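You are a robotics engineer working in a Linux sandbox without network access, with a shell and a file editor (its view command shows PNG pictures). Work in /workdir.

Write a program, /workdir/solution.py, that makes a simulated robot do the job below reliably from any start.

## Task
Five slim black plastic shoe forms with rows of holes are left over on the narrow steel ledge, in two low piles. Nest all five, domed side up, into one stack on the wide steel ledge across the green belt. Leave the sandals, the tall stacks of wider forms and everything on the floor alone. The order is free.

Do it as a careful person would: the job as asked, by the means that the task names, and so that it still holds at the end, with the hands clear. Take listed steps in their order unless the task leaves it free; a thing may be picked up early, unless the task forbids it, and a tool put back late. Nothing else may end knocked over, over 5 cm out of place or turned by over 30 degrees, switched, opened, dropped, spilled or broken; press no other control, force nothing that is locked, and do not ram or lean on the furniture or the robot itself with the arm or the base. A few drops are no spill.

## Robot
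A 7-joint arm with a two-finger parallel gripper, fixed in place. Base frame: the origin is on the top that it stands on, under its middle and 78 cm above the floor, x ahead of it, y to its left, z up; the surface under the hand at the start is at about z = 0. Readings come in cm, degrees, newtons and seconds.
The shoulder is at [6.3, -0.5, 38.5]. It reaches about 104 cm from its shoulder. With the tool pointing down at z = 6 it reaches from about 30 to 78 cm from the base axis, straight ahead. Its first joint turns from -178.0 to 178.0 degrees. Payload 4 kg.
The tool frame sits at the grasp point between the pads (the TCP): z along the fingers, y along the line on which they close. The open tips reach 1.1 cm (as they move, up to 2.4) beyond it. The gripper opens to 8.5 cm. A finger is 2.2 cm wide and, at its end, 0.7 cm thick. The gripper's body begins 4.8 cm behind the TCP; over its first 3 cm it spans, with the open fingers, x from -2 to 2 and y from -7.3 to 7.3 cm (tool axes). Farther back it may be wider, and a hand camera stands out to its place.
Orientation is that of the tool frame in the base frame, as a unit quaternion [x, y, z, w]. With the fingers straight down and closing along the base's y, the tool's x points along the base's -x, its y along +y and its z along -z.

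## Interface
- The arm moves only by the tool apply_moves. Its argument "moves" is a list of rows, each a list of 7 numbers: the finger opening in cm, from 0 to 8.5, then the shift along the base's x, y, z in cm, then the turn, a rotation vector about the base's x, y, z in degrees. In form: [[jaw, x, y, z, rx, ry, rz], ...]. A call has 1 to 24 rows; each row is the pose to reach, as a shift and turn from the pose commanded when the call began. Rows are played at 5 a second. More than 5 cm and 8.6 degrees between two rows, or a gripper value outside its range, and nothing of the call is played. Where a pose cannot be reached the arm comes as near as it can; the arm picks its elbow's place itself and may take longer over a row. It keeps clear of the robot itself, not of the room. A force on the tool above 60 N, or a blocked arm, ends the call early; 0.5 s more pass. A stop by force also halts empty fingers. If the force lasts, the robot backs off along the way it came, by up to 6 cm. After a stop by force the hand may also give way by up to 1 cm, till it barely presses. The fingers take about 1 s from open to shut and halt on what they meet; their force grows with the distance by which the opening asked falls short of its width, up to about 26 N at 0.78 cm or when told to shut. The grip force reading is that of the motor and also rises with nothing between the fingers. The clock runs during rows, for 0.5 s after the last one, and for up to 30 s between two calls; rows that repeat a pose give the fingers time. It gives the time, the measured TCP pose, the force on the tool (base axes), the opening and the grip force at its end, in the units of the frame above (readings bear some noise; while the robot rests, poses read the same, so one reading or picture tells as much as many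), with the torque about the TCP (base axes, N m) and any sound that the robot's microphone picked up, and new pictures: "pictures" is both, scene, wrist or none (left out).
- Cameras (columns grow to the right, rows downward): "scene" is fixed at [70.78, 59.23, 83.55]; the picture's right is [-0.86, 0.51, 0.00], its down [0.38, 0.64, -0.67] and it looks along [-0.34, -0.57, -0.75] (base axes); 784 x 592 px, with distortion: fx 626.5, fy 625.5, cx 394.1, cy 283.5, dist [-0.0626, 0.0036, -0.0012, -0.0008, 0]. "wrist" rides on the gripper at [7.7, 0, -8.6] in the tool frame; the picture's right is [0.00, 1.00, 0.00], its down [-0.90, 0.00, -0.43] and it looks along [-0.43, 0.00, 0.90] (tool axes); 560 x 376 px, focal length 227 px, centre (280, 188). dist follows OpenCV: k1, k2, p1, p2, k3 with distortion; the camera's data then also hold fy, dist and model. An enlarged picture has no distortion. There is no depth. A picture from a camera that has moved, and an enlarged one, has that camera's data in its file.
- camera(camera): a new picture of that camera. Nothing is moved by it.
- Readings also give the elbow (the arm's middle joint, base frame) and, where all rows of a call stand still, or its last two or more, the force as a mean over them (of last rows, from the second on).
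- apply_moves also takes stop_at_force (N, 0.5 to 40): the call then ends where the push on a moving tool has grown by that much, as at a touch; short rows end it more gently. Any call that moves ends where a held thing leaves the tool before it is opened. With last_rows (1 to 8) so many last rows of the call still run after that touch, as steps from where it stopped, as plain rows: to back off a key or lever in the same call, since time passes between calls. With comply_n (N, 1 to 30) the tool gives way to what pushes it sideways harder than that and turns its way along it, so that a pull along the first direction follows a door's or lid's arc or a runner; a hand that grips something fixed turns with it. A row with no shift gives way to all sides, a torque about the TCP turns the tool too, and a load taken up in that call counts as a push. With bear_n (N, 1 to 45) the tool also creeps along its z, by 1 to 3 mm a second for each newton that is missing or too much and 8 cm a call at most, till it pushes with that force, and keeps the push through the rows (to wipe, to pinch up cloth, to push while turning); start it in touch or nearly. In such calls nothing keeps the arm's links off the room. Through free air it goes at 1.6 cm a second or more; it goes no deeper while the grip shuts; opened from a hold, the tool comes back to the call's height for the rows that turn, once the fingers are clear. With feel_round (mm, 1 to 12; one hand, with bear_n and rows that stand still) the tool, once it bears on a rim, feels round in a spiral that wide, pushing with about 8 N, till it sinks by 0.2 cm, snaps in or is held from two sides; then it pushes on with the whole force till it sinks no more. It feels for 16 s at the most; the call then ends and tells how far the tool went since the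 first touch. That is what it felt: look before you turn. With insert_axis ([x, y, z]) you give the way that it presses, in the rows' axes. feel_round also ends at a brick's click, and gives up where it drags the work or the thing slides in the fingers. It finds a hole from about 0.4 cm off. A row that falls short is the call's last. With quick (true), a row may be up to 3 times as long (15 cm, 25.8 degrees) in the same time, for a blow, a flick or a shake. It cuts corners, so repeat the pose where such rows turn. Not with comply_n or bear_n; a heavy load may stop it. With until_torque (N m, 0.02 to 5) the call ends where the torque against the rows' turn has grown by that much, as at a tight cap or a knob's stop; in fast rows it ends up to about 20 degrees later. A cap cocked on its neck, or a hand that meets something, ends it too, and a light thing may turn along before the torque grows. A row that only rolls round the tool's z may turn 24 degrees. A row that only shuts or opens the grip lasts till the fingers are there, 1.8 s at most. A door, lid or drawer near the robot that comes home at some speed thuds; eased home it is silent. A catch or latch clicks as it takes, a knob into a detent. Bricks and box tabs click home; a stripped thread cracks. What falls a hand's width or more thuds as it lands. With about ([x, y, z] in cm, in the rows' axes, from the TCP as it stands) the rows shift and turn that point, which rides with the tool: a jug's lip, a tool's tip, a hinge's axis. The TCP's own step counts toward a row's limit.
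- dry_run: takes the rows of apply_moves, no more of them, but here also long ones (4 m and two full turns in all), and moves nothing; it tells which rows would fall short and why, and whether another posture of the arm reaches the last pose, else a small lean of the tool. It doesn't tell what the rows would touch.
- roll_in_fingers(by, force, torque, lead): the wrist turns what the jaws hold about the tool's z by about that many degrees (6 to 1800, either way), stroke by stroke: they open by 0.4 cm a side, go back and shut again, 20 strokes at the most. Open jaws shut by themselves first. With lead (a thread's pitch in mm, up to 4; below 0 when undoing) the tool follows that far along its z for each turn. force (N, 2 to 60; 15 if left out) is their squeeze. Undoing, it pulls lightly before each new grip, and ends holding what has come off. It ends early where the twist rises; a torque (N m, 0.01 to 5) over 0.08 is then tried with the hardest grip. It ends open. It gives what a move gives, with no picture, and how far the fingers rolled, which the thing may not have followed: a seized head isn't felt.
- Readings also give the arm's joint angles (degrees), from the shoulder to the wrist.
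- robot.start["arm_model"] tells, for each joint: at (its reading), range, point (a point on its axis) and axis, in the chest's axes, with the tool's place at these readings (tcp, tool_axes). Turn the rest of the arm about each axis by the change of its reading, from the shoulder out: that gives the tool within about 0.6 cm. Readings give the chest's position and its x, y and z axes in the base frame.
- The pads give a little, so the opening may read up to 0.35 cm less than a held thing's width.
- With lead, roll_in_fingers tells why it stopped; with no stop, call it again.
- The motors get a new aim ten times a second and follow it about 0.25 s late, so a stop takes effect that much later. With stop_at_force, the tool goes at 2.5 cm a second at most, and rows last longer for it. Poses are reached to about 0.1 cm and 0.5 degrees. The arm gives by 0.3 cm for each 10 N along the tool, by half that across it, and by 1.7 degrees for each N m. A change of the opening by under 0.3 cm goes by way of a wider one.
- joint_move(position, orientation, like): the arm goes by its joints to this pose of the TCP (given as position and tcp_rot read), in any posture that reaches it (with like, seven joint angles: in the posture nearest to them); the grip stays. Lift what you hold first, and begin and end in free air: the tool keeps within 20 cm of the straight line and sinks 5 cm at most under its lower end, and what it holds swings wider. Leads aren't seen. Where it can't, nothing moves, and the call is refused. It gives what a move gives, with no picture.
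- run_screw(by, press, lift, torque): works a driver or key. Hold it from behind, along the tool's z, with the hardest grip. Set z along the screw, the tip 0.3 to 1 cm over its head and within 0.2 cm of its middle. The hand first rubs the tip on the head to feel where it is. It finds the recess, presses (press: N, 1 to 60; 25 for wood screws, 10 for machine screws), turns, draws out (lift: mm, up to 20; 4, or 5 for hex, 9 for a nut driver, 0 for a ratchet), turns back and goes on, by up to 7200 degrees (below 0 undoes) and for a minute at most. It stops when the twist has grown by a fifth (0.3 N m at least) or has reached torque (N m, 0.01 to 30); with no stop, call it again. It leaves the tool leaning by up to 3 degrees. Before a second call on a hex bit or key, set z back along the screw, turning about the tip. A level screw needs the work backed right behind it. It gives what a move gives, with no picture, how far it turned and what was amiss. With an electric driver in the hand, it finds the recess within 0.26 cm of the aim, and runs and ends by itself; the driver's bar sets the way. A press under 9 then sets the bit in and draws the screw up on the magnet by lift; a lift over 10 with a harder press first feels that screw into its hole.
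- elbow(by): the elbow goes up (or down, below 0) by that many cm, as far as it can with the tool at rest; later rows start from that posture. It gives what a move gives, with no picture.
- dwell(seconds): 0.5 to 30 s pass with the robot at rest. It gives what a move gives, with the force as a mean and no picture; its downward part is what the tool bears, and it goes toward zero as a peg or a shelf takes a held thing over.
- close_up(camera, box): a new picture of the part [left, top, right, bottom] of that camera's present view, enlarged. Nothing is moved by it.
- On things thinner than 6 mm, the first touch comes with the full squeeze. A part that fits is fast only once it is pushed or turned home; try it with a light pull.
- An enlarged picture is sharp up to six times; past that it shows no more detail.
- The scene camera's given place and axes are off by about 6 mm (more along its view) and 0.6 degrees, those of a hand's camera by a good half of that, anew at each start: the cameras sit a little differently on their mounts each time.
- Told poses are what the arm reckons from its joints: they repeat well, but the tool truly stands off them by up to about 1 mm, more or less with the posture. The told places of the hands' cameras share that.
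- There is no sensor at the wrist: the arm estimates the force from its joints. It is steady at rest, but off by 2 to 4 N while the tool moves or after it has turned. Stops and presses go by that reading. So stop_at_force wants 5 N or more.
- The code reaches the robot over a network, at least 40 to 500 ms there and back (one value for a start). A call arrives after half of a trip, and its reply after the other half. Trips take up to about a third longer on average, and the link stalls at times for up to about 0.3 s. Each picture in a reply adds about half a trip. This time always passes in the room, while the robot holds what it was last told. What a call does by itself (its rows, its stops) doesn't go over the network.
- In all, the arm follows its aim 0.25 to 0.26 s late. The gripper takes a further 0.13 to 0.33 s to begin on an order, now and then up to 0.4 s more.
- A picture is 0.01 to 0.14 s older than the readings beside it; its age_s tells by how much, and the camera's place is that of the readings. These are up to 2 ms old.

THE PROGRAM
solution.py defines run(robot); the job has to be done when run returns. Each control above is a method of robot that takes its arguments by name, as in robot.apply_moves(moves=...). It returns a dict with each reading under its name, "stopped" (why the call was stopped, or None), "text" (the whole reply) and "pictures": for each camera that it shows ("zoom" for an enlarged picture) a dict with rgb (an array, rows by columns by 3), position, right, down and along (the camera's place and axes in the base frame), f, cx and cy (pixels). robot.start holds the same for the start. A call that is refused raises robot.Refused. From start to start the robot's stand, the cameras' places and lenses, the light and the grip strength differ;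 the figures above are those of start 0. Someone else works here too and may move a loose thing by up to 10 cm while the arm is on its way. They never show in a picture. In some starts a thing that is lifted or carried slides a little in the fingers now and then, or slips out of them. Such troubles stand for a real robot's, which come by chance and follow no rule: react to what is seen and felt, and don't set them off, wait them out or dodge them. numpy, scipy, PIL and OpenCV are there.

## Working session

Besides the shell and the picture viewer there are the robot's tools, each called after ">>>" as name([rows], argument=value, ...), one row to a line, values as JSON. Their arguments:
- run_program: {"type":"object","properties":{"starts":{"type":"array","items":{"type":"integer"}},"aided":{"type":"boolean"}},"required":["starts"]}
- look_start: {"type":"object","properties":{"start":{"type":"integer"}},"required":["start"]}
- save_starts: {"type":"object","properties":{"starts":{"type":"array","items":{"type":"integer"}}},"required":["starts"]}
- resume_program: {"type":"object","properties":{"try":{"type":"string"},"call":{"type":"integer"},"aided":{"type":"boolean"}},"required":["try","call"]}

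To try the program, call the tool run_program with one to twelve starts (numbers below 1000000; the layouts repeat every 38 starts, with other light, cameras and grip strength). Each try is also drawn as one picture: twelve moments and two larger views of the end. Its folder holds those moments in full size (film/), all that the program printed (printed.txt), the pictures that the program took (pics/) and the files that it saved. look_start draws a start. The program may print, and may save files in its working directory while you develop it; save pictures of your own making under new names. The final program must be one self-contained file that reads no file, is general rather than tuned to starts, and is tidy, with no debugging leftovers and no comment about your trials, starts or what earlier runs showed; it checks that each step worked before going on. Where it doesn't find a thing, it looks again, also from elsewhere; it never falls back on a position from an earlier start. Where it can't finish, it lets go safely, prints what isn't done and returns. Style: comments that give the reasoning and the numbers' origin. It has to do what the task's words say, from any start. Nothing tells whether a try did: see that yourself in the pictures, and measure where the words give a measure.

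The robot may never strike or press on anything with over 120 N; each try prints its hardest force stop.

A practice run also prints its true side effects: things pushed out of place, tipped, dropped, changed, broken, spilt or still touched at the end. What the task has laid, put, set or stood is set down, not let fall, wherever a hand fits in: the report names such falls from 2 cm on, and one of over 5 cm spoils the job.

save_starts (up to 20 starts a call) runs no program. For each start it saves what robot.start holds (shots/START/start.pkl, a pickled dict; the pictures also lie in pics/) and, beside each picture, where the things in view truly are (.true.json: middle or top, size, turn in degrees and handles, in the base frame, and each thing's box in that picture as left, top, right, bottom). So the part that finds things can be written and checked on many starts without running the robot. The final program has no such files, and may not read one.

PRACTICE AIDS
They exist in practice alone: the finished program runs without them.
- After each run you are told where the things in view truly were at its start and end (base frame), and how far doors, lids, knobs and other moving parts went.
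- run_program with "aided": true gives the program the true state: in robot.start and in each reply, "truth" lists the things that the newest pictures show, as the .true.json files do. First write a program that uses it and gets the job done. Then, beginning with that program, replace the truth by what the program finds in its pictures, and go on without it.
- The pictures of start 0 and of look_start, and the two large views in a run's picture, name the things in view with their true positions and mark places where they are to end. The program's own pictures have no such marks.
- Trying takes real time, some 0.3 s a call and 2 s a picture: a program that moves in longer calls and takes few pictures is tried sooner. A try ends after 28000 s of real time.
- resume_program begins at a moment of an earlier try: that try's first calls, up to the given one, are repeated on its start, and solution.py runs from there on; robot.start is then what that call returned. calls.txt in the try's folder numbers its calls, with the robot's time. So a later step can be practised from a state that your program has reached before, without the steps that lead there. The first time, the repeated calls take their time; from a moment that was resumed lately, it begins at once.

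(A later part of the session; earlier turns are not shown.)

```bash
cd /workdir/dev; wc -l parts/*.py; cat parts/p1.py
```

```text
   42 parts/devtail.py
   42 parts/m0.py
  128 parts/p1.py
  249 parts/p2.py
  260 parts/p3.py
  127 parts/p4.py
  485 parts/p5.py
   19 parts/x1.py
    9 parts/x2.py
   22 parts/x3.py
   16 parts/x4.py
 1399 total
"""Nest the five slim shoe forms into one stack on the wide steel ledge.

The hand camera first maps the belt, the two ledges and what stands on them. Forms are
found, counted and checked by fitting the outline of their known shape to the edges in
the pictures. They are carried one by one, low and round the sandals, so that one that
slips has a short fall onto flat ground, where it is found and picked up again.

Lengths are in cm, angles in degrees, forces in N, all in the base frame.
"""
from contextlib import suppress

import cv2
import numpy as np
from scipy import ndimage, sparse
from scipy.sparse.csgraph import dijkstra
from scipy.spatial.transform import Rotation

FORMS = 5

# The form's shape, measured in pictures from all sides. Its frame lies in the plane of the
# rim, with y toward the toe and z toward the dome. Each row is a cross-section: y, half
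# width at the rim, height of the dome, and the height at which the wall begins (the rear
# is open and overhangs).
SECTIONS = [(6.04, 0.34, 0.06, 0), (5.9, 0.89, 0.38, 0), (5.6, 1.45, 1.02, 0),
            (5.2, 1.92, 1.81, 0), (4.8, 2.2, 2.46, 0), (4.0, 2.73, 2.69, 0),
            (3.0, 3.1, 2.96, 0), (2.0, 3.38, 3.14, 0), (0.8, 3.55, 3.41, 0),
            (-0.5, 3.62, 3.61, 0), (-2.0, 3.69, 3.94, 0), (-3.42, 3.5, 4.16, 0),
            (-4.62, 3.38, 4.5, 2.21), (-6.07, 3.26, 4.64, 4.28)]
CURVE = 0.9, 0.36           # a wall runs as x / half width = (1 - (z / height) ** first) ** second
RIDGE_SLOPE = 11            # of the dome's top line, on which a form rests when it lies on its back
PITCH = 0.61                # what one more nested form adds to a pile's height
UP = np.array([0.0, 0.0, 1.0])


def form_shell():
    """Points on a form's outside."""
    points = []
    for y, half_width, top, low in SECTIONS:
        for z in low + (top - low) * np.array([0, 0.35, 0.6, 0.78, 0.9, 0.97, 1]):
            x = half_width * max(1 - (z / top) ** CURVE[0], 0) ** CURVE[1]
            points += [(x, y, z), (-x, y, z)]
    return np.array(points)


SHELL = form_shell()


def dome_height(x, y):
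    """The height of a form's outside over a place in its own frame."""
    along, half_widths, tops, _ = np.array(SECTIONS[::-1]).T
    out = (abs(x) / np.interp(y, along, half_widths)).clip(0, 1)
    return np.interp(y, along, tops) * (1 - out ** (1 / CURVE[1])) ** (1 / CURVE[0])


def wrap(angle):
    return (angle + 180.0) % 360.0 - 180.0


def unit(angle):
    return np.array([np.cos(np.radians(angle)), np.sin(np.radians(angle))])


def bearing(vector):
    return float(np.degrees(np.arctan2(vector[1], vector[0])))


def apart(a, b):
    """Distance of two places as seen from above."""
    return float(np.hypot(a[0] - b[0], a[1] - b[1]))


def rotation(vector):
    return Rotation.from_rotvec(vector, degrees=True).as_matrix()


def rotation_vector(matrix):
    return Rotation.from_matrix(matrix).as_rotvec(degrees=True)


class Pile:
    """One form or several nested ones: the lowest one's pose, and the top one's rise over it."""

    def __init__(self, place, axes, rise=0.0):
        self.place, self.axes, self.rise = np.array(place, float), axes, rise
        self.tally = None       # after a fit, for each view: outline samples on an edge, and in sight

    @staticmethod
    def standing(place, heading, count=1):
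        """A pile that stands domed side up, with its toe toward the heading."""
        return Pile([place[0], place[1], 0], rotation((heading - 90) * UP), (count - 1) * PITCH)

    @property
    def count(self):
        # Rounded up a little, as the belt lies 0.3 cm lower than the ledges.
        return max(1, int(self.rise / PITCH + 1.6))

    def with_count(self, count):
        """The same pile with that many forms."""
        return Pile(self.place, self.axes, (count - 1) * PITCH)

    def shifted(self, shift):
        return Pile(self.place + shift, self.axes, self.rise)

    def offset_from(self, other):
        """The farthest that any of its lowest form's points lies from the other's."""
        return np.linalg.norm(self.points() - other.points(), axis=1)[:len(SHELL)].max()

    @property
    def stands(self):
        return self.axes[2, 2] > 0.99999 and self.place[2] == 0

    @property
    def on_back(self):
        return self.axes[2, 2] < -0.5

    @property
    def heading(self):
        return bearing(self.axes[:, 1])

    @property
    def middle(self):
        return self.place + self.axes[:, 2] * (self.rise + SECTIONS[-1][2]) / 2

    def points(self):
        """The lowest form's shell, then the top one's."""
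        return np.r_[SHELL, SHELL + self.rise * UP] @ self.axes.T + self.place
```

```bash
cd /workdir/dev; cat parts/p2.py
```

```text
# ---------------------------------------------------------------- seeing

def tool_box(x, y, z):
    return [(a, b, c) for a in x for b in y for c in z]


# The open hand as the robot's data sheet gives it (tool frame): its body and two fingers.
OPEN_HAND = [tool_box((-2, 2), (-7.3, 7.3), (-7.8, -4.8))] + [
    tool_box((-1.1, 1.1), (4.25 * side, 5.2 * side), (1.1,))
    + tool_box((-1.5, 1.5), (3.0 * side, 7.3 * side), (-4.8,))
    + tool_box((-1.5, 1.5), (7.0 * side,), (-2.5,)) for side in (-1, 1)]


class View:
    """A picture of the hand camera, and where it was taken from."""

    def __init__(self, reply, mount):
        picture = reply["pictures"]["wrist"]
        self.rgb, self.focal = picture["rgb"], picture["f"]
        self.centre = np.array([picture["cx"], picture["cy"]]) - 0.5
        self.told_origin = np.array(picture["position"])
        self.told_axes = np.array([picture[name] for name in ("right", "down", "along")])
        self.tool = Rotation.from_quat(reply["tcp_rot"]).as_matrix()
        # Black is dark in every channel, while the belt and the sandals are not.
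        self.value = cv2.GaussianBlur(self.rgb.max(axis=2).astype(np.float32), (0, 0), 0.6)
        self.clear = np.zeros(self.value.shape, np.uint8)
        self.clear[3:-3, 3:-3] = 1
        self.set_mount(mount)
        for part in OPEN_HAND:
            hull = cv2.convexHull(self.project(part @ self.tool.T + reply["position"])[0]).round().astype(np.int32)
            cv2.fillConvexPoly(self.clear, hull, 0)
            cv2.polylines(self.clear, [hull], True, 0, thickness=20)

    def set_mount(self, mount):
        """Allow for the camera's shift and turn on its mount (six numbers, tool frame)."""
        self.origin = self.told_origin + self.tool @ mount[:3]
        self.axes = self.told_axes @ rotation(self.tool @ mount[3:]).T

    def project(self, points):
        """Pixels and depths of points; those behind the camera land far off the picture."""
        seen = (points - self.origin) @ self.axes.T
        depth = np.maximum(seen[..., 2], 0.5)
        return (seen[..., :2] / depth[..., None] * self.focal + self.centre).astype(np.float32), depth

    def covered_by(self, piles, pixels, margin):
        """Which pixels lie inside one of the piles' outlines, these being margin cm wider."""
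        covered = np.zeros(pixels.shape[:-1], bool)
        for pile in piles:
            own, depth = self.project(pile.points())
            corners = cv2.convexHull(own)[:, 0]
            normals = outward(np.roll(corners, -1, axis=0) - corners)
            outside = (pixels @ normals.T - (corners * normals).sum(axis=1)).max(axis=-1)
            covered |= outside < margin * self.focal / depth.mean()
        return covered

    def shows(self, pixels):
        return sample(self.clear, pixels, cv2.INTER_NEAREST) > 0

    def outline(self, pile, samples):
        """Even steps round a pile's outline: points, outward normals in the picture, and
        for each point how much it belongs to the top form."""
        points = np.c_[pile.points(), np.repeat([0, 1], len(SHELL))]
        pixels = self.project(points[:, :3])[0]
        ring = cv2.convexHull(pixels, returnPoints=False)[:, 0]
        ring = np.r_[ring, ring[0]]
        run = np.r_[0, np.cumsum(np.linalg.norm(np.diff(pixels[ring], axis=0), axis=1))]
        steps = (np.arange(samples) + 0.5) / samples * run[-1]
        on = np.stack([np.interp(steps, run, column) for column in points[ring].T], axis=1)
        normals = outward(np.diff(pixels[ring], axis=0)[np.searchsorted(run, steps) - 1])
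        # Where the hull bridges the open rear, there is no edge.
        x, y, z = ((on[:, :3] - pile.place) @ pile.axes).T
        real = (y > -3.3) | (z - on[:, 3] * pile.rise > dome_height(0.95 * x, y) - 1.5)
        return on[real, :3], normals[real], on[real, 3]


def outward(sides):
    """The unit normals of a convex hull's sides."""
    return sides[:, ::-1] * [1, -1] / np.maximum(np.linalg.norm(sides, axis=1, keepdims=True), 1e-6)


def sample(image, pixels, how=cv2.INTER_LINEAR):
    """An image's values at an array of (column, row) places; 0 outside."""
    grid = np.asarray(pixels, np.float32)
    values = cv2.remap(image, grid.reshape(len(grid), -1, 2), None, how)
    return values.reshape(grid.shape[:-1] + image.shape[2:])


def edge_offsets(view, pixels, normals, reach):
    """Along each normal, the offset (px) of the best step from dark to light, and its contrast."""
    steps = np.arange(-np.ceil(reach) - 3, np.ceil(reach) + 3.1, 0.5)
    profile = sample(view.value, pixels[:, None] + steps[:, None] * normals[:, None], cv2.INTER_CUBIC)
    slope = 2 * np.gradient(profile, axis=1)
    # The steel mirrors dark things as soft blurs; only what is sharper than 2 px counts.
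    sharp = slope - ndimage.gaussian_filter1d(slope, 4, axis=1)
    inner = np.roll(profile, 3, axis=1)
    peak = (slope >= np.roll(slope, 1, axis=1)) & (slope >= np.roll(slope, -1, axis=1))
    contrast = np.where(peak & (abs(steps) <= reach), sharp / (inner + 15), 0).clip(0)
    top = np.argmax(np.sqrt(contrast) * (1.3 - (steps / reach) ** 2).clip(0), axis=1).clip(1, len(steps) - 2)
    rows = np.arange(len(top))
    before, at, after = (slope[rows, top + k] for k in (-1, 0, 1))
    between = (0.5 * (before - after) / np.minimum(before - 2 * at + after, -1e-6)).clip(-0.5, 0.5)
    return steps[top] + 0.5 * between, contrast[rows, top]


# How far a fit may move each of its numbers (one standard deviation): shift along x, y, z,
# turn about x, y, z, and the rise of the top form.
UNCOUNTED = np.array([3, 3, 0, 0, 0, 30, 1.5])
STANDING = np.array([3, 3, 0, 0, 0, 30, 0])
LYING = np.array([3, 3, 3, 30, 30, 30, 0])
HELD = np.array([0.7, 0.7, 0.5, 6, 6, 2, 0])
# The camera sits about 0.3 cm and 0.35 degrees off its told place, says the data sheet.
MOUNT_PLAY = np.array([0.3, 0.3, 0.4, 0.35, 0.35, 0.35])
FAINT = 0.04                # least contrast of an edge; the picture's grain stays below it
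SURE = 0.78                 # a wrong fit has under 0.7 of its outline on edges
NEAT = 0.9                  # a right one about 0.97, and 0.8 if a pile's top form is 0.8 cm off


def fit(views, guess, freedom, others=(), mount=None, reach=1.2):
    """Move a pile till its outline lies on the edges in all views (Gauss-Newton steps, with
    a search that narrows from reach to 0.25 cm). Black on black shows no edge, so the parts
    that overlap the other piles are left out. A mount that is given is refined in place."""
    pile = Pile(guess.place, guess.axes, guess.rise)
    play = np.r_[freedom, MOUNT_PLAY if mount is not None else np.zeros(6)]
    moved = np.r_[np.zeros(7), mount if mount is not None else np.zeros(6)]
    for within in np.geomspace(reach, 0.25, 8):
        rows, misses, weights, tally = [], [], [], []
        for view in views:
            points, normals, upper = view.outline(pile, 80)
            pixels, depth = view.project(points)
            size = depth / view.focal
            offsets, contrast = edge_offsets(view, pixels, normals, max(within / size.mean(), 1.5))
            shown = view.shows(pixels) & ~view.covered_by(others, pixels, -0.05)
            # A point's shift along this vector moves its image along the normal.
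            slant = (normals * (pixels - view.centre)).sum(axis=1) / view.focal
            across = np.c_[normals, -slant] @ view.axes
            rows.append(np.c_[across, np.radians(np.cross(points - pile.place, across)),
                              upper * (across @ pile.axes[:, 2]), -across @ view.tool,
                              -np.radians(np.cross(points - view.origin, across)) @ view.tool])
            misses.append(offsets * size)
            weights.append(shown * (contrast > FAINT) * np.minimum(contrast / 0.2, 1))
            hits = shown & (contrast > FAINT) & (abs(offsets) < np.maximum(0.15 / size, 1))
            tally.append((hits.sum(), shown.sum()))
        rows, misses = np.concatenate(rows) * play, np.concatenate(misses)
        # Far misses are mostly other things' edges. Neighbouring samples err together, so
        # each counts as if it were 0.2 cm unsure.
        weights = np.concatenate(weights) / (1 + (3 * misses / within) ** 2) / 0.2 ** 2
        step = play * np.linalg.solve(rows.T * weights @ rows + np.eye(13),
                                      rows.T * weights @ misses - moved / np.maximum(play, 1e-9))
        moved += step
        pile = Pile(pile.place + step[:3], rotation(step[3:6]) @ pile.axes, max(pile.rise + step[6], 0))
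        if mount is not None:
            mount += step[7:]
            for view in views:
                view.set_mount(mount)
    pile.tally = np.array(tally)
    return pile


def support(*piles, views=2, least=32):
    """The share of fitted piles' joint outline that lies on edges, in the best few views: in
    another, something may stand in the way. Fewer than least samples in sight prove less."""
    hits, shown = sum(pile.tally for pile in piles).T
    return np.sort(hits / np.maximum(shown, least))[-views:].mean()


def search(views, shapes, radius, keep, others=()):
    """Slide the given piles over the bench, up to radius from where they are, and return the
    few different ones whose outlines match best, moved to their best places."""
    steps = np.arange(-radius, radius + 0.1, 0.4)
    shifts = np.array([(x, y, 0) for x in steps for y in steps if np.hypot(x, y) <= radius], np.float32)
    scores = np.zeros((len(shapes), len(shifts)))
    for view in views:
        blur = 0.2 * view.focal / view.project(shapes[0].place)[1]      # half a step
        pixels = np.stack(np.meshgrid(*map(np.arange, view.value.shape[::-1])), axis=-1).astype(np.float32)
        usable = ndimage.minimum_filter(view.shows(pixels) & ~view.covered_by(others, pixels, 0.2), int(4 * blur) + 1)
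        down, right = np.gradient(cv2.GaussianBlur(np.log(view.value + 15), (0, 0), blur))
        slopes = (2 * blur * usable[..., None] * np.stack([right, down], axis=-1)).astype(np.float32)
        for score, shape in zip(scores, shapes):
            points, normals, _ = view.outline(shape, 32)
            lighter = np.einsum("psk,pk->ps", sample(slopes, view.project(points[:, None] + shifts)[0]), normals)
            # Capped, so that a whole faint outline beats a short stretch of a strong edge.
            score += np.sqrt(lighter.clip(0, 0.3)).sum(axis=0)
    found = []
    for k in np.argsort(-scores.max(axis=1)):
        pile = shapes[k].shifted(shifts[np.argmax(scores[k])])
        if len(found) < keep and all(pile.offset_from(other) > 1.5 for other in found):
            found.append(pile)
    return found


def all_headings(place, count):
    return [Pile.standing(place, heading, count) for heading in range(0, 360, 10)]


def all_attitudes(place, rolls, lift=0.0):
    """Single forms with all headings, rolled about their length, and that far over the bench."""
    turns = [rotation([-RIDGE_SLOPE * abs(roll) / 180, 0, 0]) @ rotation([0, roll, 0]) for roll in rolls]
    forms = [Pile(form.place, form.axes @ turn) for form in all_headings(place, 1) for turn in turns]
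    return [form.shifted((lift - form.points()[:, 2].min()) * UP) for form in forms]


def find_standing(view, place, radius, count, freedom):
    """The standing pile that fits best within radius of a place."""
    guesses = search([view], all_headings(place, count), radius, keep=5)
    return max((fit([view], guess, freedom) for guess in guesses), key=support)


def count_by_sight(views, pile, others=(), most=FORMS):
    """A standing pile with the count that fits best; that takes views from its sides."""
    return max((fit(views, pile.with_count(count), STANDING, others) for count in range(1, most + 1)),
               key=lambda pile: support(pile, views=3))


def explain(views, place, known):
    """What best explains the outline at a place where no neat pile stands: a pile that is hard to
    see, a form that leans or lies on its back, or a form that lies askew on a pile. The freer
    a guess, the better it has to fit."""
    most = FORMS - sum(pile.count for pile in known)
    options = [(0.04, fit(views, fit(views, form, LYING, known, reach=2), LYING, known))
               for form in search(views, all_attitudes(place, range(-135, 181, 45)), 7, 5, known)]
    for guess in search(views, all_headings(place, 2), 8, 3, known):
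        pile = count_by_sight(views, guess, known, most)
        options.append((0, pile))
        if most == 1:
            continue
        level = pile.with_count(1).shifted((pile.rise / 2 + 0.5) * UP)
        tops = search(views, all_attitudes(pile.place, (-35, 0, 35), 0.5), 10, 4, known + [pile])
        for form in tops + [level.shifted(ahead * pile.axes[:, 1]) for ahead in (-1, 1)]:
            base = pile.with_count(max(pile.count - 1, 1))
            form = fit(views, form, LYING, known + [base], reach=2)
            base = count_by_sight(views, base, known + [form], most - 1)
            form = fit(views, form, LYING, known + [base])
            options.append((0.06, fit(views, base, STANDING, known + [form], reach=0.5), form))
    # Nothing sinks into the bench or floats higher than a sandal, and no pile is there twice.
    options = [(handicap, piles) for handicap, *piles in options
               if -0.8 < piles[-1].points()[:, 2].min() < 6 and support(*piles) > SURE
               and all(apart(pile.middle, other.middle) > 2 for pile in piles for other in known)]
    if not options:
        return []
    *below, form = max(options, key=lambda option: support(*option[1], views=3) - option[0])[1]
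    level = max(round(form.place[2] / PITCH), 0)      # how many forms fit under it
    # A form in line with the pile under it is nested; the open rear leaves it some play toward the toe.
    if below and level and form.offset_from(below[0].shifted(level * PITCH * UP)) < 0.8:
        return [below[0].with_count(max(level + 1, below[0].count))]
    # A level form stands on the bench or tops a pile. On the step between belt and ledge it tilts
    # by up to 5 degrees, and is gripped all the same.
    if form.axes[2, 2] > np.cos(np.radians(5.5)) and (level == 0 or not below):
        form = Pile.standing(form.place, form.heading, form.count + level)
    return below + [form]
```

```bash
cd /workdir/dev; cat parts/p3.py; cat parts/p4.py
```

```text
# ---------------------------------------------------------------- the bench

AXIS = np.array([6.0, 0.0])         # the arm's first joint, under its shoulder
# The map has cells of 1 cm and covers all that the arm reaches; its axes are x and y.
CELLS = np.stack(np.meshgrid(np.arange(-105.0, 116), np.arange(-110.0, 111), [0.0], indexing="ij"), axis=-1)[:, :, 0]
RADIUS = np.linalg.norm(CELLS[..., :2] - AXIS, axis=-1)
# The hand keeps to this sector: farther round, posts rise from the bench that the map doesn't hold.
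FRONT = CELLS[..., 0] - AXIS[0] > RADIUS * np.cos(np.radians(65))
SANDAL_HEIGHT = 7.6
BLUE = 0.5                  # a sandal's blue tint is 0.7 and more, that of steel and belt under 0.3
LOAD_RADIUS = 7.5           # a held form with the fingers round it, from the form's middle
OPEN_RADIUS = 8.5           # the same with open fingers
HAND_RADIUS = 13.0          # the same with the camera, which passes over sandals but not over tall things
AHEAD = 15.5                # a form this far ahead of the stack leaves room for the open hand
LOW = 2.5                   # a carried form's clearance: enough for it to slide and tip a little in the grip


class Unfinished(Exception):
    """The job can't go on; the message says why."""


def cell_of(place):
    index = np.round(np.asarray(place)[..., :2] - CELLS[0, 0, :2]).astype(int).clip(0, len(CELLS) - 1)
    return index[..., 0], index[..., 1]


def azimuth(place):
    return bearing(np.asarray(place)[:2] - AXIS)


def distance_to(mask):
    return ndimage.distance_transform_edt(~mask) if mask.any() else np.full(mask.shape, np.inf)


def footprint(pile):
    mask = np.zeros(RADIUS.shape, np.uint8)
    cv2.fillConvexPoly(mask, cv2.convexHull(np.stack(cell_of(pile.points())[::-1], axis=1).astype(np.int32)), 1)
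    return mask > 0


def from_above(view, points, slant=1.3):
    """A view's log colours at points of the bench's top, and which of them it shows, within
    a circle of slant times the camera's height."""
    pixels, _ = view.project(points)
    colours = np.log(cv2.GaussianBlur(view.rgb.astype(np.float32), (0, 0), 1.0) + 8)
    steep = np.linalg.norm((points - view.origin)[..., :2], axis=-1) < slant * view.origin[2]
    return sample(colours, pixels), view.shows(pixels) & steep


def tint(colours, channel):
    """By how much one channel of log colours stands out over the other two."""
    return 1.5 * (colours[..., channel] - colours.mean(axis=-1))


def line_direction(views):
    """The bearing across the bench: the one along which its long straight edges pile up best."""
    places, slopes = [], []
    for view in views:
        colours, shown = from_above(view, CELLS)
        slope = np.stack(np.gradient(colours.mean(axis=-1)), axis=-1)
        size = np.linalg.norm(slope, axis=-1)
        edge = ndimage.binary_erosion(shown) & (size > 0.04) & (distance_to(tint(colours, 2) > BLUE) > 3)
        places.append(CELLS[edge][:, :2])
        slopes.append(slope[edge] / size[edge, None])
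    places, slopes = np.concatenate(places), np.concatenate(slopes)
    return max(np.arange(0, 180, 0.25), key=lambda angle: np.sum(np.bincount(
        (places @ unit(angle) + 200).astype(int), (slopes @ unit(angle)) ** 3) ** 2))


class Bench:
    """Where the belt and the ledges run, and what stands on them."""

    def __init__(self, views):
        angle = line_direction(views)
        ruler = np.arange(-110, 110, 0.5)
        across, along = np.r_[unit(angle), 0], np.r_[unit(angle + 90), 0]
        strips = [from_above(view, ruler[::2, None, None] * along + ruler[:, None] * across) for view in views]
        colours, shown = (np.concatenate(part) for part in zip(*strips))
        colours = np.ma.array(colours, mask=np.repeat(~shown[..., None] | (tint(colours, 2) > BLUE)[..., None], 3, -1))

        def step(image, gap):
            """The median change over each line along the bench; 0 where under 40 cm of it are seen."""
            change = np.roll(image, -gap, axis=1) - np.roll(image, gap, axis=1)
            return np.ma.median(change, axis=0).filled(0) * (change.count(axis=0) > 40)

        # The belt is the band at which it gets greener and, 15 to 60 cm on, less green again.
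        greener = step(tint(colours, 1), 2)
        width = ruler - ruler[:, None]
        score = np.sqrt(greener.clip(0)[:, None] * (-greener).clip(0)) * (width > 15) * (width < 60)
        if score.max() < 0.01:
            raise Unfinished("the green belt isn't seen")
        belt = ruler[list(np.unravel_index(np.argmax(score), score.shape))]
        # Each ledge ends at the strongest line that runs 10 to 45 cm beside the belt.
        line = abs(step(colours.mean(axis=-1), 1)) + 3 * abs(step(tint(colours, 1), 1))
        ends = [ruler[np.argmax(line * (out > 10) * (out < 45))] for out in (belt[0] - ruler, ruler - belt[1])]
        narrow, wide = sorted([(ends[0], belt[0]), (belt[1], ends[1])], key=lambda band: band[1] - band[0])
        position = CELLS @ across
        # For each cell, how far it lies inside each band; below 0 is outside.
        self.narrow, self.wide, self.belt, self.top = (
            np.minimum(position - low, high - position) for low, high in (narrow, wide, belt, ends))
        # Forms can lie anywhere on the top, but the arm's own black stand isn't to be taken for one.
        self.ground = FRONT & (self.top > -2) & (RADIUS > 25) & (RADIUS < 98)
        self.sandals = np.zeros(RADIUS.shape, bool)
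        self.tall = np.zeros(RADIUS.shape, bool)
        self.seen = np.zeros(RADIUS.shape, bool)
        self.busy = np.zeros(RADIUS.shape, bool)

    def update(self, views, piles, slant=1.3):
        """Map the things on the bench anew where these views show it. A thing hides the ground
        behind it, so a cell is taken only if it looks so in all views that show it."""
        taken = np.ones((3,) + RADIUS.shape, bool)
        covered = np.zeros(RADIUS.shape, bool)
        for view in views:
            colours, shown = from_above(view, CELLS, slant)
            steel = shown & (self.top > 1) & (self.belt < -1)
            if not steel.any():
                continue
            colours = colours - np.median(colours[steel], axis=0)       # against the light and its colour cast
            sandal = ndimage.binary_fill_holes(ndimage.binary_closing(tint(colours, 2) > BLUE, iterations=2))
            sandal = ndimage.binary_propagation(ndimage.binary_opening(sandal), mask=sandal)     # without blue glints
            other = steel & (distance_to(sandal) > 2) & ~view.covered_by(piles, view.project(CELLS)[0], 2)
            dark = colours.max(axis=-1) < -1.0
            bright = np.ptp(colours, axis=-1) > 0.5
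            tall = ndimage.binary_closing(other & (dark | bright), iterations=2)
            # Bare steel is smooth. Many edges close together are a pale thing, such as a control box.
            edges = (abs(ndimage.laplace(colours.mean(axis=-1))) > 0.15) & ndimage.binary_erosion(other, iterations=2)
            busy = ndimage.uniform_filter(edges.astype(float), 7) > 0.2
            taken &= np.array([sandal, ndimage.binary_opening(tall), busy]) | ~shown
            covered |= shown
        for layer, new in zip((self.sandals, self.tall, self.busy), taken):
            layer[covered] = (new & (self.top > -2))[covered]
        self.seen |= covered

    def travel_costs(self, piles):
        """For a form's middle at each cell: what a cm of way costs, and the height to keep."""
        cost = np.ones(RADIUS.shape)
        height = np.full(RADIUS.shape, LOW)
        things = [(self.sandals, SANDAL_HEIGHT + 1.5)]
        things += [(footprint(pile), pile.points()[:, 2].max() + 1.0) for pile in piles]
        for mask, over in things:
            room = distance_to(mask) - LOAD_RADIUS
            # A form that slips over a thing tumbles, so even a long way round is the better one.
            cost += 40 * (room < 0) + 3 * (1 - room / 5).clip(0, 1) ** 2
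            height = np.maximum(height, over * (room < 0))
        room = distance_to(self.tall | self.busy | (~self.seen & (self.top > 0))) - HAND_RADIUS
        cost += (3 * (1 - room).clip(0)) ** 1.5
        cost += 4 * (8 - self.top).clip(0, 15) + 0.5 * (12 - self.top).clip(0, 4)      # keep off the rim: the floor is out of reach
        # The tool points straight down from 30 to 78 cm; beyond that it leans ever more.
        cost += 20 * (31 - RADIUS).clip(0) + 0.15 * (RADIUS - 76).clip(0) + 20 * (RADIUS - 92).clip(0)
        return cost, height

    def ways_from(self, start, piles):
        cost, height = self.travel_costs(piles)
        index = np.arange(cost.size).reshape(cost.shape)
        inner = index[2:-2, 2:-2].ravel()
        hops = [(0, 1), (1, 0), (1, 1), (1, -1), (1, 2), (2, 1), (1, -2), (2, -1)]
        ends = [inner + a * cost.shape[1] + b for a, b in hops]
        weights = [np.hypot(*hop) * (cost.flat[inner] + cost.flat[end]) / 2 for hop, end in zip(hops, ends)]
        graph = sparse.csr_matrix((np.concatenate(weights), (np.tile(inner, len(hops)), np.concatenate(ends))),
                                  shape=(cost.size, cost.size))
        total, before = dijkstra(graph, directed=False, indices=index[cell_of(start)], return_predecessors=True)
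        return total.reshape(cost.shape), before, height

    def route(self, start, goal, piles):
        """The cheapest way for a held form, in steps of 1 cm: x, y, and the height of its lowest point."""
        _, before, height = self.ways_from(start, piles)
        chain = [np.ravel_multi_index(cell_of(goal), height.shape)]
        while before[chain[-1]] >= 0:
            chain.append(before[chain[-1]])
        way = np.array([start[:2], *CELLS.reshape(-1, 3)[chain[-2:0:-1], :2], goal[:2]])
        run = np.r_[0, np.cumsum(np.linalg.norm(np.diff(way, axis=0), axis=1))]
        steps = np.linspace(0, run[-1], int(run[-1]) + 2)
        way = np.stack([np.interp(steps, run, column) for column in way.T], axis=1)
        way[1:-1] = ndimage.gaussian_filter1d(way, 1.5, axis=0, mode="nearest")[1:-1]
        # The height changes by 1.5 cm a step at most, and always outside the thing that asks for it.
        return np.c_[way, (height[cell_of(way)] - 1.5 * abs(steps - steps[:, None])).max(axis=1)]

    def room(self, piles):
        """For each cell, the distance to the nearest thing. Tall ones count as 2.5 cm wider, for the camera."""
        low = np.any([self.sandals] + [footprint(pile) for pile in piles], axis=0)
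        return np.minimum(distance_to(low), distance_to(self.tall) - 2.5)

    def ways_out(self, pile, others):
        """Shifts that would slide a pile to where the open hand fits round it, the best first:
        short, clear of things, off the bench's rim, and not up the step from the belt to a ledge."""
        room = self.room(others)
        rim = pile.points()[:len(SHELL)][SHELL[:, 2] == 0]
        ways = []
        for shift in [length * np.r_[unit(angle), 0] for length in range(2, 26, 2) for angle in range(0, 360, 15)]:
            length, end = np.linalg.norm(shift), cell_of(pile.place + shift)
            if room[end] > OPEN_RADIUS + 1.5 and self.top[end] > 6:
                swept = cell_of(rim + np.linspace(0, 1, int(length) + 1)[:, None, None] * shift)
                climbs = (np.diff((self.belt[swept] > 0).astype(int), axis=0) < 0).any()
                ways.append((length + (1.5 - room[swept]).clip(0).sum() + 10 * climbs - 0.5 * min(self.top[end], 10), shift))
        return [shift for _, shift in sorted(ways, key=lambda way: way[0])]

    def bare_place(self, start, piles, for_stack):
        """A bare place with a short way to it. One for the stack lies in the middle of the wide
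        ledge, in easy reach, and has room for a second form on the arm's side of it."""
        total = self.ways_from(start, piles)[0]
        room = np.minimum(self.room(piles), distance_to(self.busy | ~self.seen))
        good = FRONT & (room > OPEN_RADIUS + 1) & (self.top > 7) & (abs(self.belt) > 5) & (RADIUS > 34) & (RADIUS < 80)
        if for_stack:
            ahead = CELLS[..., :2] - AHEAD * (CELLS[..., :2] - AXIS) / RADIUS.clip(1)[..., None]
            good &= (self.wide > 8) & (RADIUS > 47) & (RADIUS < 60) & (self.room([])[cell_of(ahead)] > OPEN_RADIUS + 1)
            total = total - 4 * self.wide - 4 * room.clip(0, 20)
        if not good.any():
            raise Unfinished("no bare place to set a form down is in reach")
        place = CELLS[np.unravel_index(np.argmin(np.where(good, total, np.inf)), total.shape)]
        return Pile.standing(place, azimuth(place) + 180)

    def turning_place(self, start, piles):
        """A bare place and a heading for turning a form over. The hand leans out low beyond both
        its ends, with the wrist about 25 cm off; at the toe's end it can't lean away from the arm."""
        room = np.minimum(self.room(piles), distance_to(self.busy | (~self.seen & (self.top > 0))))
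        total = self.ways_from(start, piles)[0] - 4 * room.clip(0, 15) - 4 * self.top.clip(0, 15)
        for_wrist = (FRONT | (self.top < 0)) & (CELLS[..., 0] > AXIS[0]) & (RADIUS > 30) & (RADIUS < 69)
        for_wrist &= distance_to(self.tall) > HAND_RADIUS
        options = []
        for heading in range(0, 360, 15):
            *low, rear, toe = (cell_of(CELLS[..., :2] + ahead * unit(heading)) for ahead in (-9, 2, 13, -24, 28))
            good = (self.top > 8) & (RADIUS > 34) & (RADIUS < 75) & (RADIUS[toe] < RADIUS[rear] + 15)
            good &= np.all([room[cell] > OPEN_RADIUS for cell in low], axis=0) & for_wrist[rear] & for_wrist[toe]
            cost = np.where(good, total, np.inf)
            options.append((cost.min(), heading, CELLS.reshape(-1, 3)[np.argmin(cost)]))
        cost, heading, place = min(options)
        if np.isinf(cost):
            raise Unfinished("there is no room to turn a form over")
        return Pile.standing(place, heading)

    def suits_stack(self, pile):
        """Whether more forms can be nested on a pile where it stands."""
        cell, ahead = cell_of(pile.place), cell_of(pile.place + AHEAD * pile.axes[:, 1])
        return (pile.stands and self.wide[cell] > 6 and RADIUS[cell] < 70 and 29 < RADIUS[ahead] < 70
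                and self.top[ahead] > 5 and self.room([])[ahead] > LOAD_RADIUS
                and abs(wrap(pile.heading - azimuth(pile.place))) > 110)


def dark_spots(view, region):
    """Places in a region of the map where the view shows something dark of a form's size."""
    colours, shown = from_above(view, CELLS + 2 * UP)
    # Closing with a square wider than a form gives the ground's brightness, be it steel or belt.
    value = ndimage.median_filter(np.where(shown, colours.max(axis=-1), 9), 3)
    darkness = (ndimage.grey_closing(value, 13) - value).clip(0, 0.6) * shown * (tint(colours, 2) < BLUE)
    darkness = ndimage.gaussian_filter(darkness, 2.2)
    return CELLS[(darkness == ndimage.maximum_filter(darkness, 7)) & (darkness > 0.12) & region & shown]


def find_piles(views, region, known):
    """All standing piles with their middle in a region of the map, besides the known ones."""
    found = list(known)
    for view in views:
        for spot in dark_spots(view, region):
            if all(apart(spot, other.place) > 4 for other in found):
                pile = find_standing(view, spot, 5, 2, UNCOUNTED)
                if (support(pile) > 0.75 and pile.count <= FORMS + 1 and region[cell_of(pile.place)]
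                        and all(apart(pile.place, other.place) > 5 for other in found)):
                    found.append(pile)
    return found[len(known):]

# ---------------------------------------------------------------- the arm

SHOULDER = np.r_[AXIS, 38.5]
WRIST = 30.95               # from the wrist's centre to the TCP, by the arm's model
REACH = 72.0                # from the shoulder to the wrist's centre, with the elbow still a little bent
CAMERA = np.array([7.7, 0, -8.6])       # the hand camera's place in the tool frame
CAMERA_TILT = 25.5          # it looks toward the fingers by this much
HIGH = 24.0                 # the empty hand travels at this height, well over the tall stacks (16 cm)
OPEN = 8.5
# The grip is at its full force 0.8 cm short of a thing's width. Shutting no farther than this
# keeps the tips from coming down on the dome of a form that has just slipped out.
SHUT = 5.0
TOUCH = 6.0                 # the force reading errs by up to 4 N while the arm moves


def hand(heading, lean=(0, 0)):
    """Tool axes with the camera looking toward heading, and the fingers down but for a lean
    (a level vector, as long as its angle)."""
    return rotation([lean[1], -lean[0], 0]) @ rotation(heading * UP) @ np.diag([-1.0, 1, -1])


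def heading_and_lean(axes):
    fingers = axes[:, 2]
    lean = np.degrees(np.arccos(np.clip(-fingers[2], -1, 1))) * unit(bearing(fingers))
    return bearing(-(rotation([-lean[1], lean[0], 0]) @ axes)[:, 0]), lean


def in_reach(place, axes):
    return np.linalg.norm(place - WRIST * axes[:, 2] - SHOULDER) <= REACH


def leaned(pivot, place, axes):
    """A tool pose, leaned outward about a pivot as far as the arm's reach asks for."""
    for angle in np.arange(0, 60, 0.5):
        turn = rotation(angle * np.r_[unit(azimuth(pivot) - 90), 0])
        pose = pivot + turn @ (place - pivot), turn @ axes
        if in_reach(*pose):
            return pose
    raise Unfinished("a place is out of the arm's reach")


class Arm:
    """Moves to poses in the base frame; a pose is the TCP's place and the tool's axes."""

    def __init__(self, robot):
        self.robot, self.jaw = robot, OPEN
        self.take(robot.start)

    def take(self, reply):
        self.reply, self.width = reply, reply["gripper_width"]
        self.place = np.array(reply["position"], float)
        self.axes = Rotation.from_quat(reply["tcp_rot"]).as_matrix()

    def call(self, control, **arguments):
        try:
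            self.take(getattr(self.robot, control)(**arguments))
        except self.robot.Refused as reason:
            raise Unfinished(f"the robot refused a move ({reason})") from None

    @property
    def holding(self):
        return self.jaw == SHUT and self.width > SHUT + 0.2 and "left the tool" not in (self.reply["stopped"] or "")

    def move(self, poses, step=4.0, picture=False, **options):
        """Go through the poses on straight lines. Tells whether it got there, with all it held."""
        rows, (place, axes) = [], (self.place, self.axes)
        for next_place, next_axes in poses:
            shift, turn = next_place - place, rotation_vector(next_axes @ axes.T)
            count = int(max(1, np.ceil(np.linalg.norm(shift) / step), np.ceil(np.linalg.norm(turn) / 7.5)))
            rows += [(place + shift * t, rotation(turn * t) @ axes) for t in np.arange(1, count + 1) / count]
            place, axes = next_place, next_axes
        if picture:
            rows.append(rows[-1])       # the arm lags, and a picture is older than its readings
        was_holding = self.holding
        while rows:
            # Each call's turns stay under 180 degrees, so their rotation vectors don't flip.
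            part, rows = rows[:22], rows[22:]
            moves = [[self.jaw, *(place - self.place), *rotation_vector(axes @ self.axes.T)] for place, axes in part]
            if picture and not rows:
                options["pictures"] = "wrist"
            self.call("apply_moves", moves=np.round(moves, 3).tolist(), **options)
            short = np.linalg.norm(self.place - part[-1][0]) > 0.9
            if short or self.reply["stopped"] or (was_holding and not self.holding):
                return False
        return True

    def rise(self, height):
        return self.move([(self.place + height * UP, self.axes)])

    def feel(self, place, step=0.3):
        """Go slowly toward a place, up to the first touch. Tells whether there was one."""
        return not self.move([(place, self.axes)], step, stop_at_force=TOUCH)

    def fingers(self, jaw):
        self.jaw = jaw
        self.call("apply_moves", moves=[[jaw, 0, 0, 0, 0, 0, 0]] * 3)

    def wrist_turn(self, place, axes):
        """By how much the heading has to change, the way round that spares the last joint its
        end stop. That joint reads about 180 + heading - azimuth."""
        swing = wrap(azimuth(place - WRIST * axes[:, 2]) - azimuth(self.place - WRIST * self.axes[:, 2]))
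        joint = self.reply["joint angles"][6]
        turn = heading_and_lean(axes)[0] - heading_and_lean(self.axes)[0]
        return wrap(joint + turn - swing) - joint + swing

    def travel(self, place, axes, picture=False):
        """Take the empty hand to a pose: up, round the arm's axis above all things, and down."""
        turn = self.wrist_turn(place, axes)
        poses = []
        if apart(place, self.place) > 7 or abs(turn) > 15:
            (heading, lean), end_lean = heading_and_lean(self.axes), heading_and_lean(axes)[1]
            first, last = (np.array([apart(p, AXIS), azimuth(p), max(p[2], HIGH)]) for p in (self.place, place))
            length = np.linalg.norm((last - first) * [1, np.radians(max(first[0], last[0])), 1])
            for t in np.linspace(0, 1, int(max(length / 3.7, np.hypot(turn, apart(lean, end_lean)) / 7)) + 2):
                radius, angle, z = first + (last - first) * t
                point = np.r_[AXIS + radius * unit(angle), z]
                poses.append(leaned(point, point, hand(heading + turn * t, lean + (end_lean - lean) * t)))
        if not self.move(poses + [(place, axes)], picture=picture):
            raise Unfinished("the arm didn't get where it was sent")

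    def raise_elbow(self):
        """The elbow drifts sideways over many moves; up high it is clear of everything."""
        out = unit(azimuth(self.place - WRIST * self.axes[:, 2]) + 90)
        if abs((np.array(self.reply["elbow"][:2]) - AXIS) @ out) > 12:
            self.call("elbow", by=15)
```

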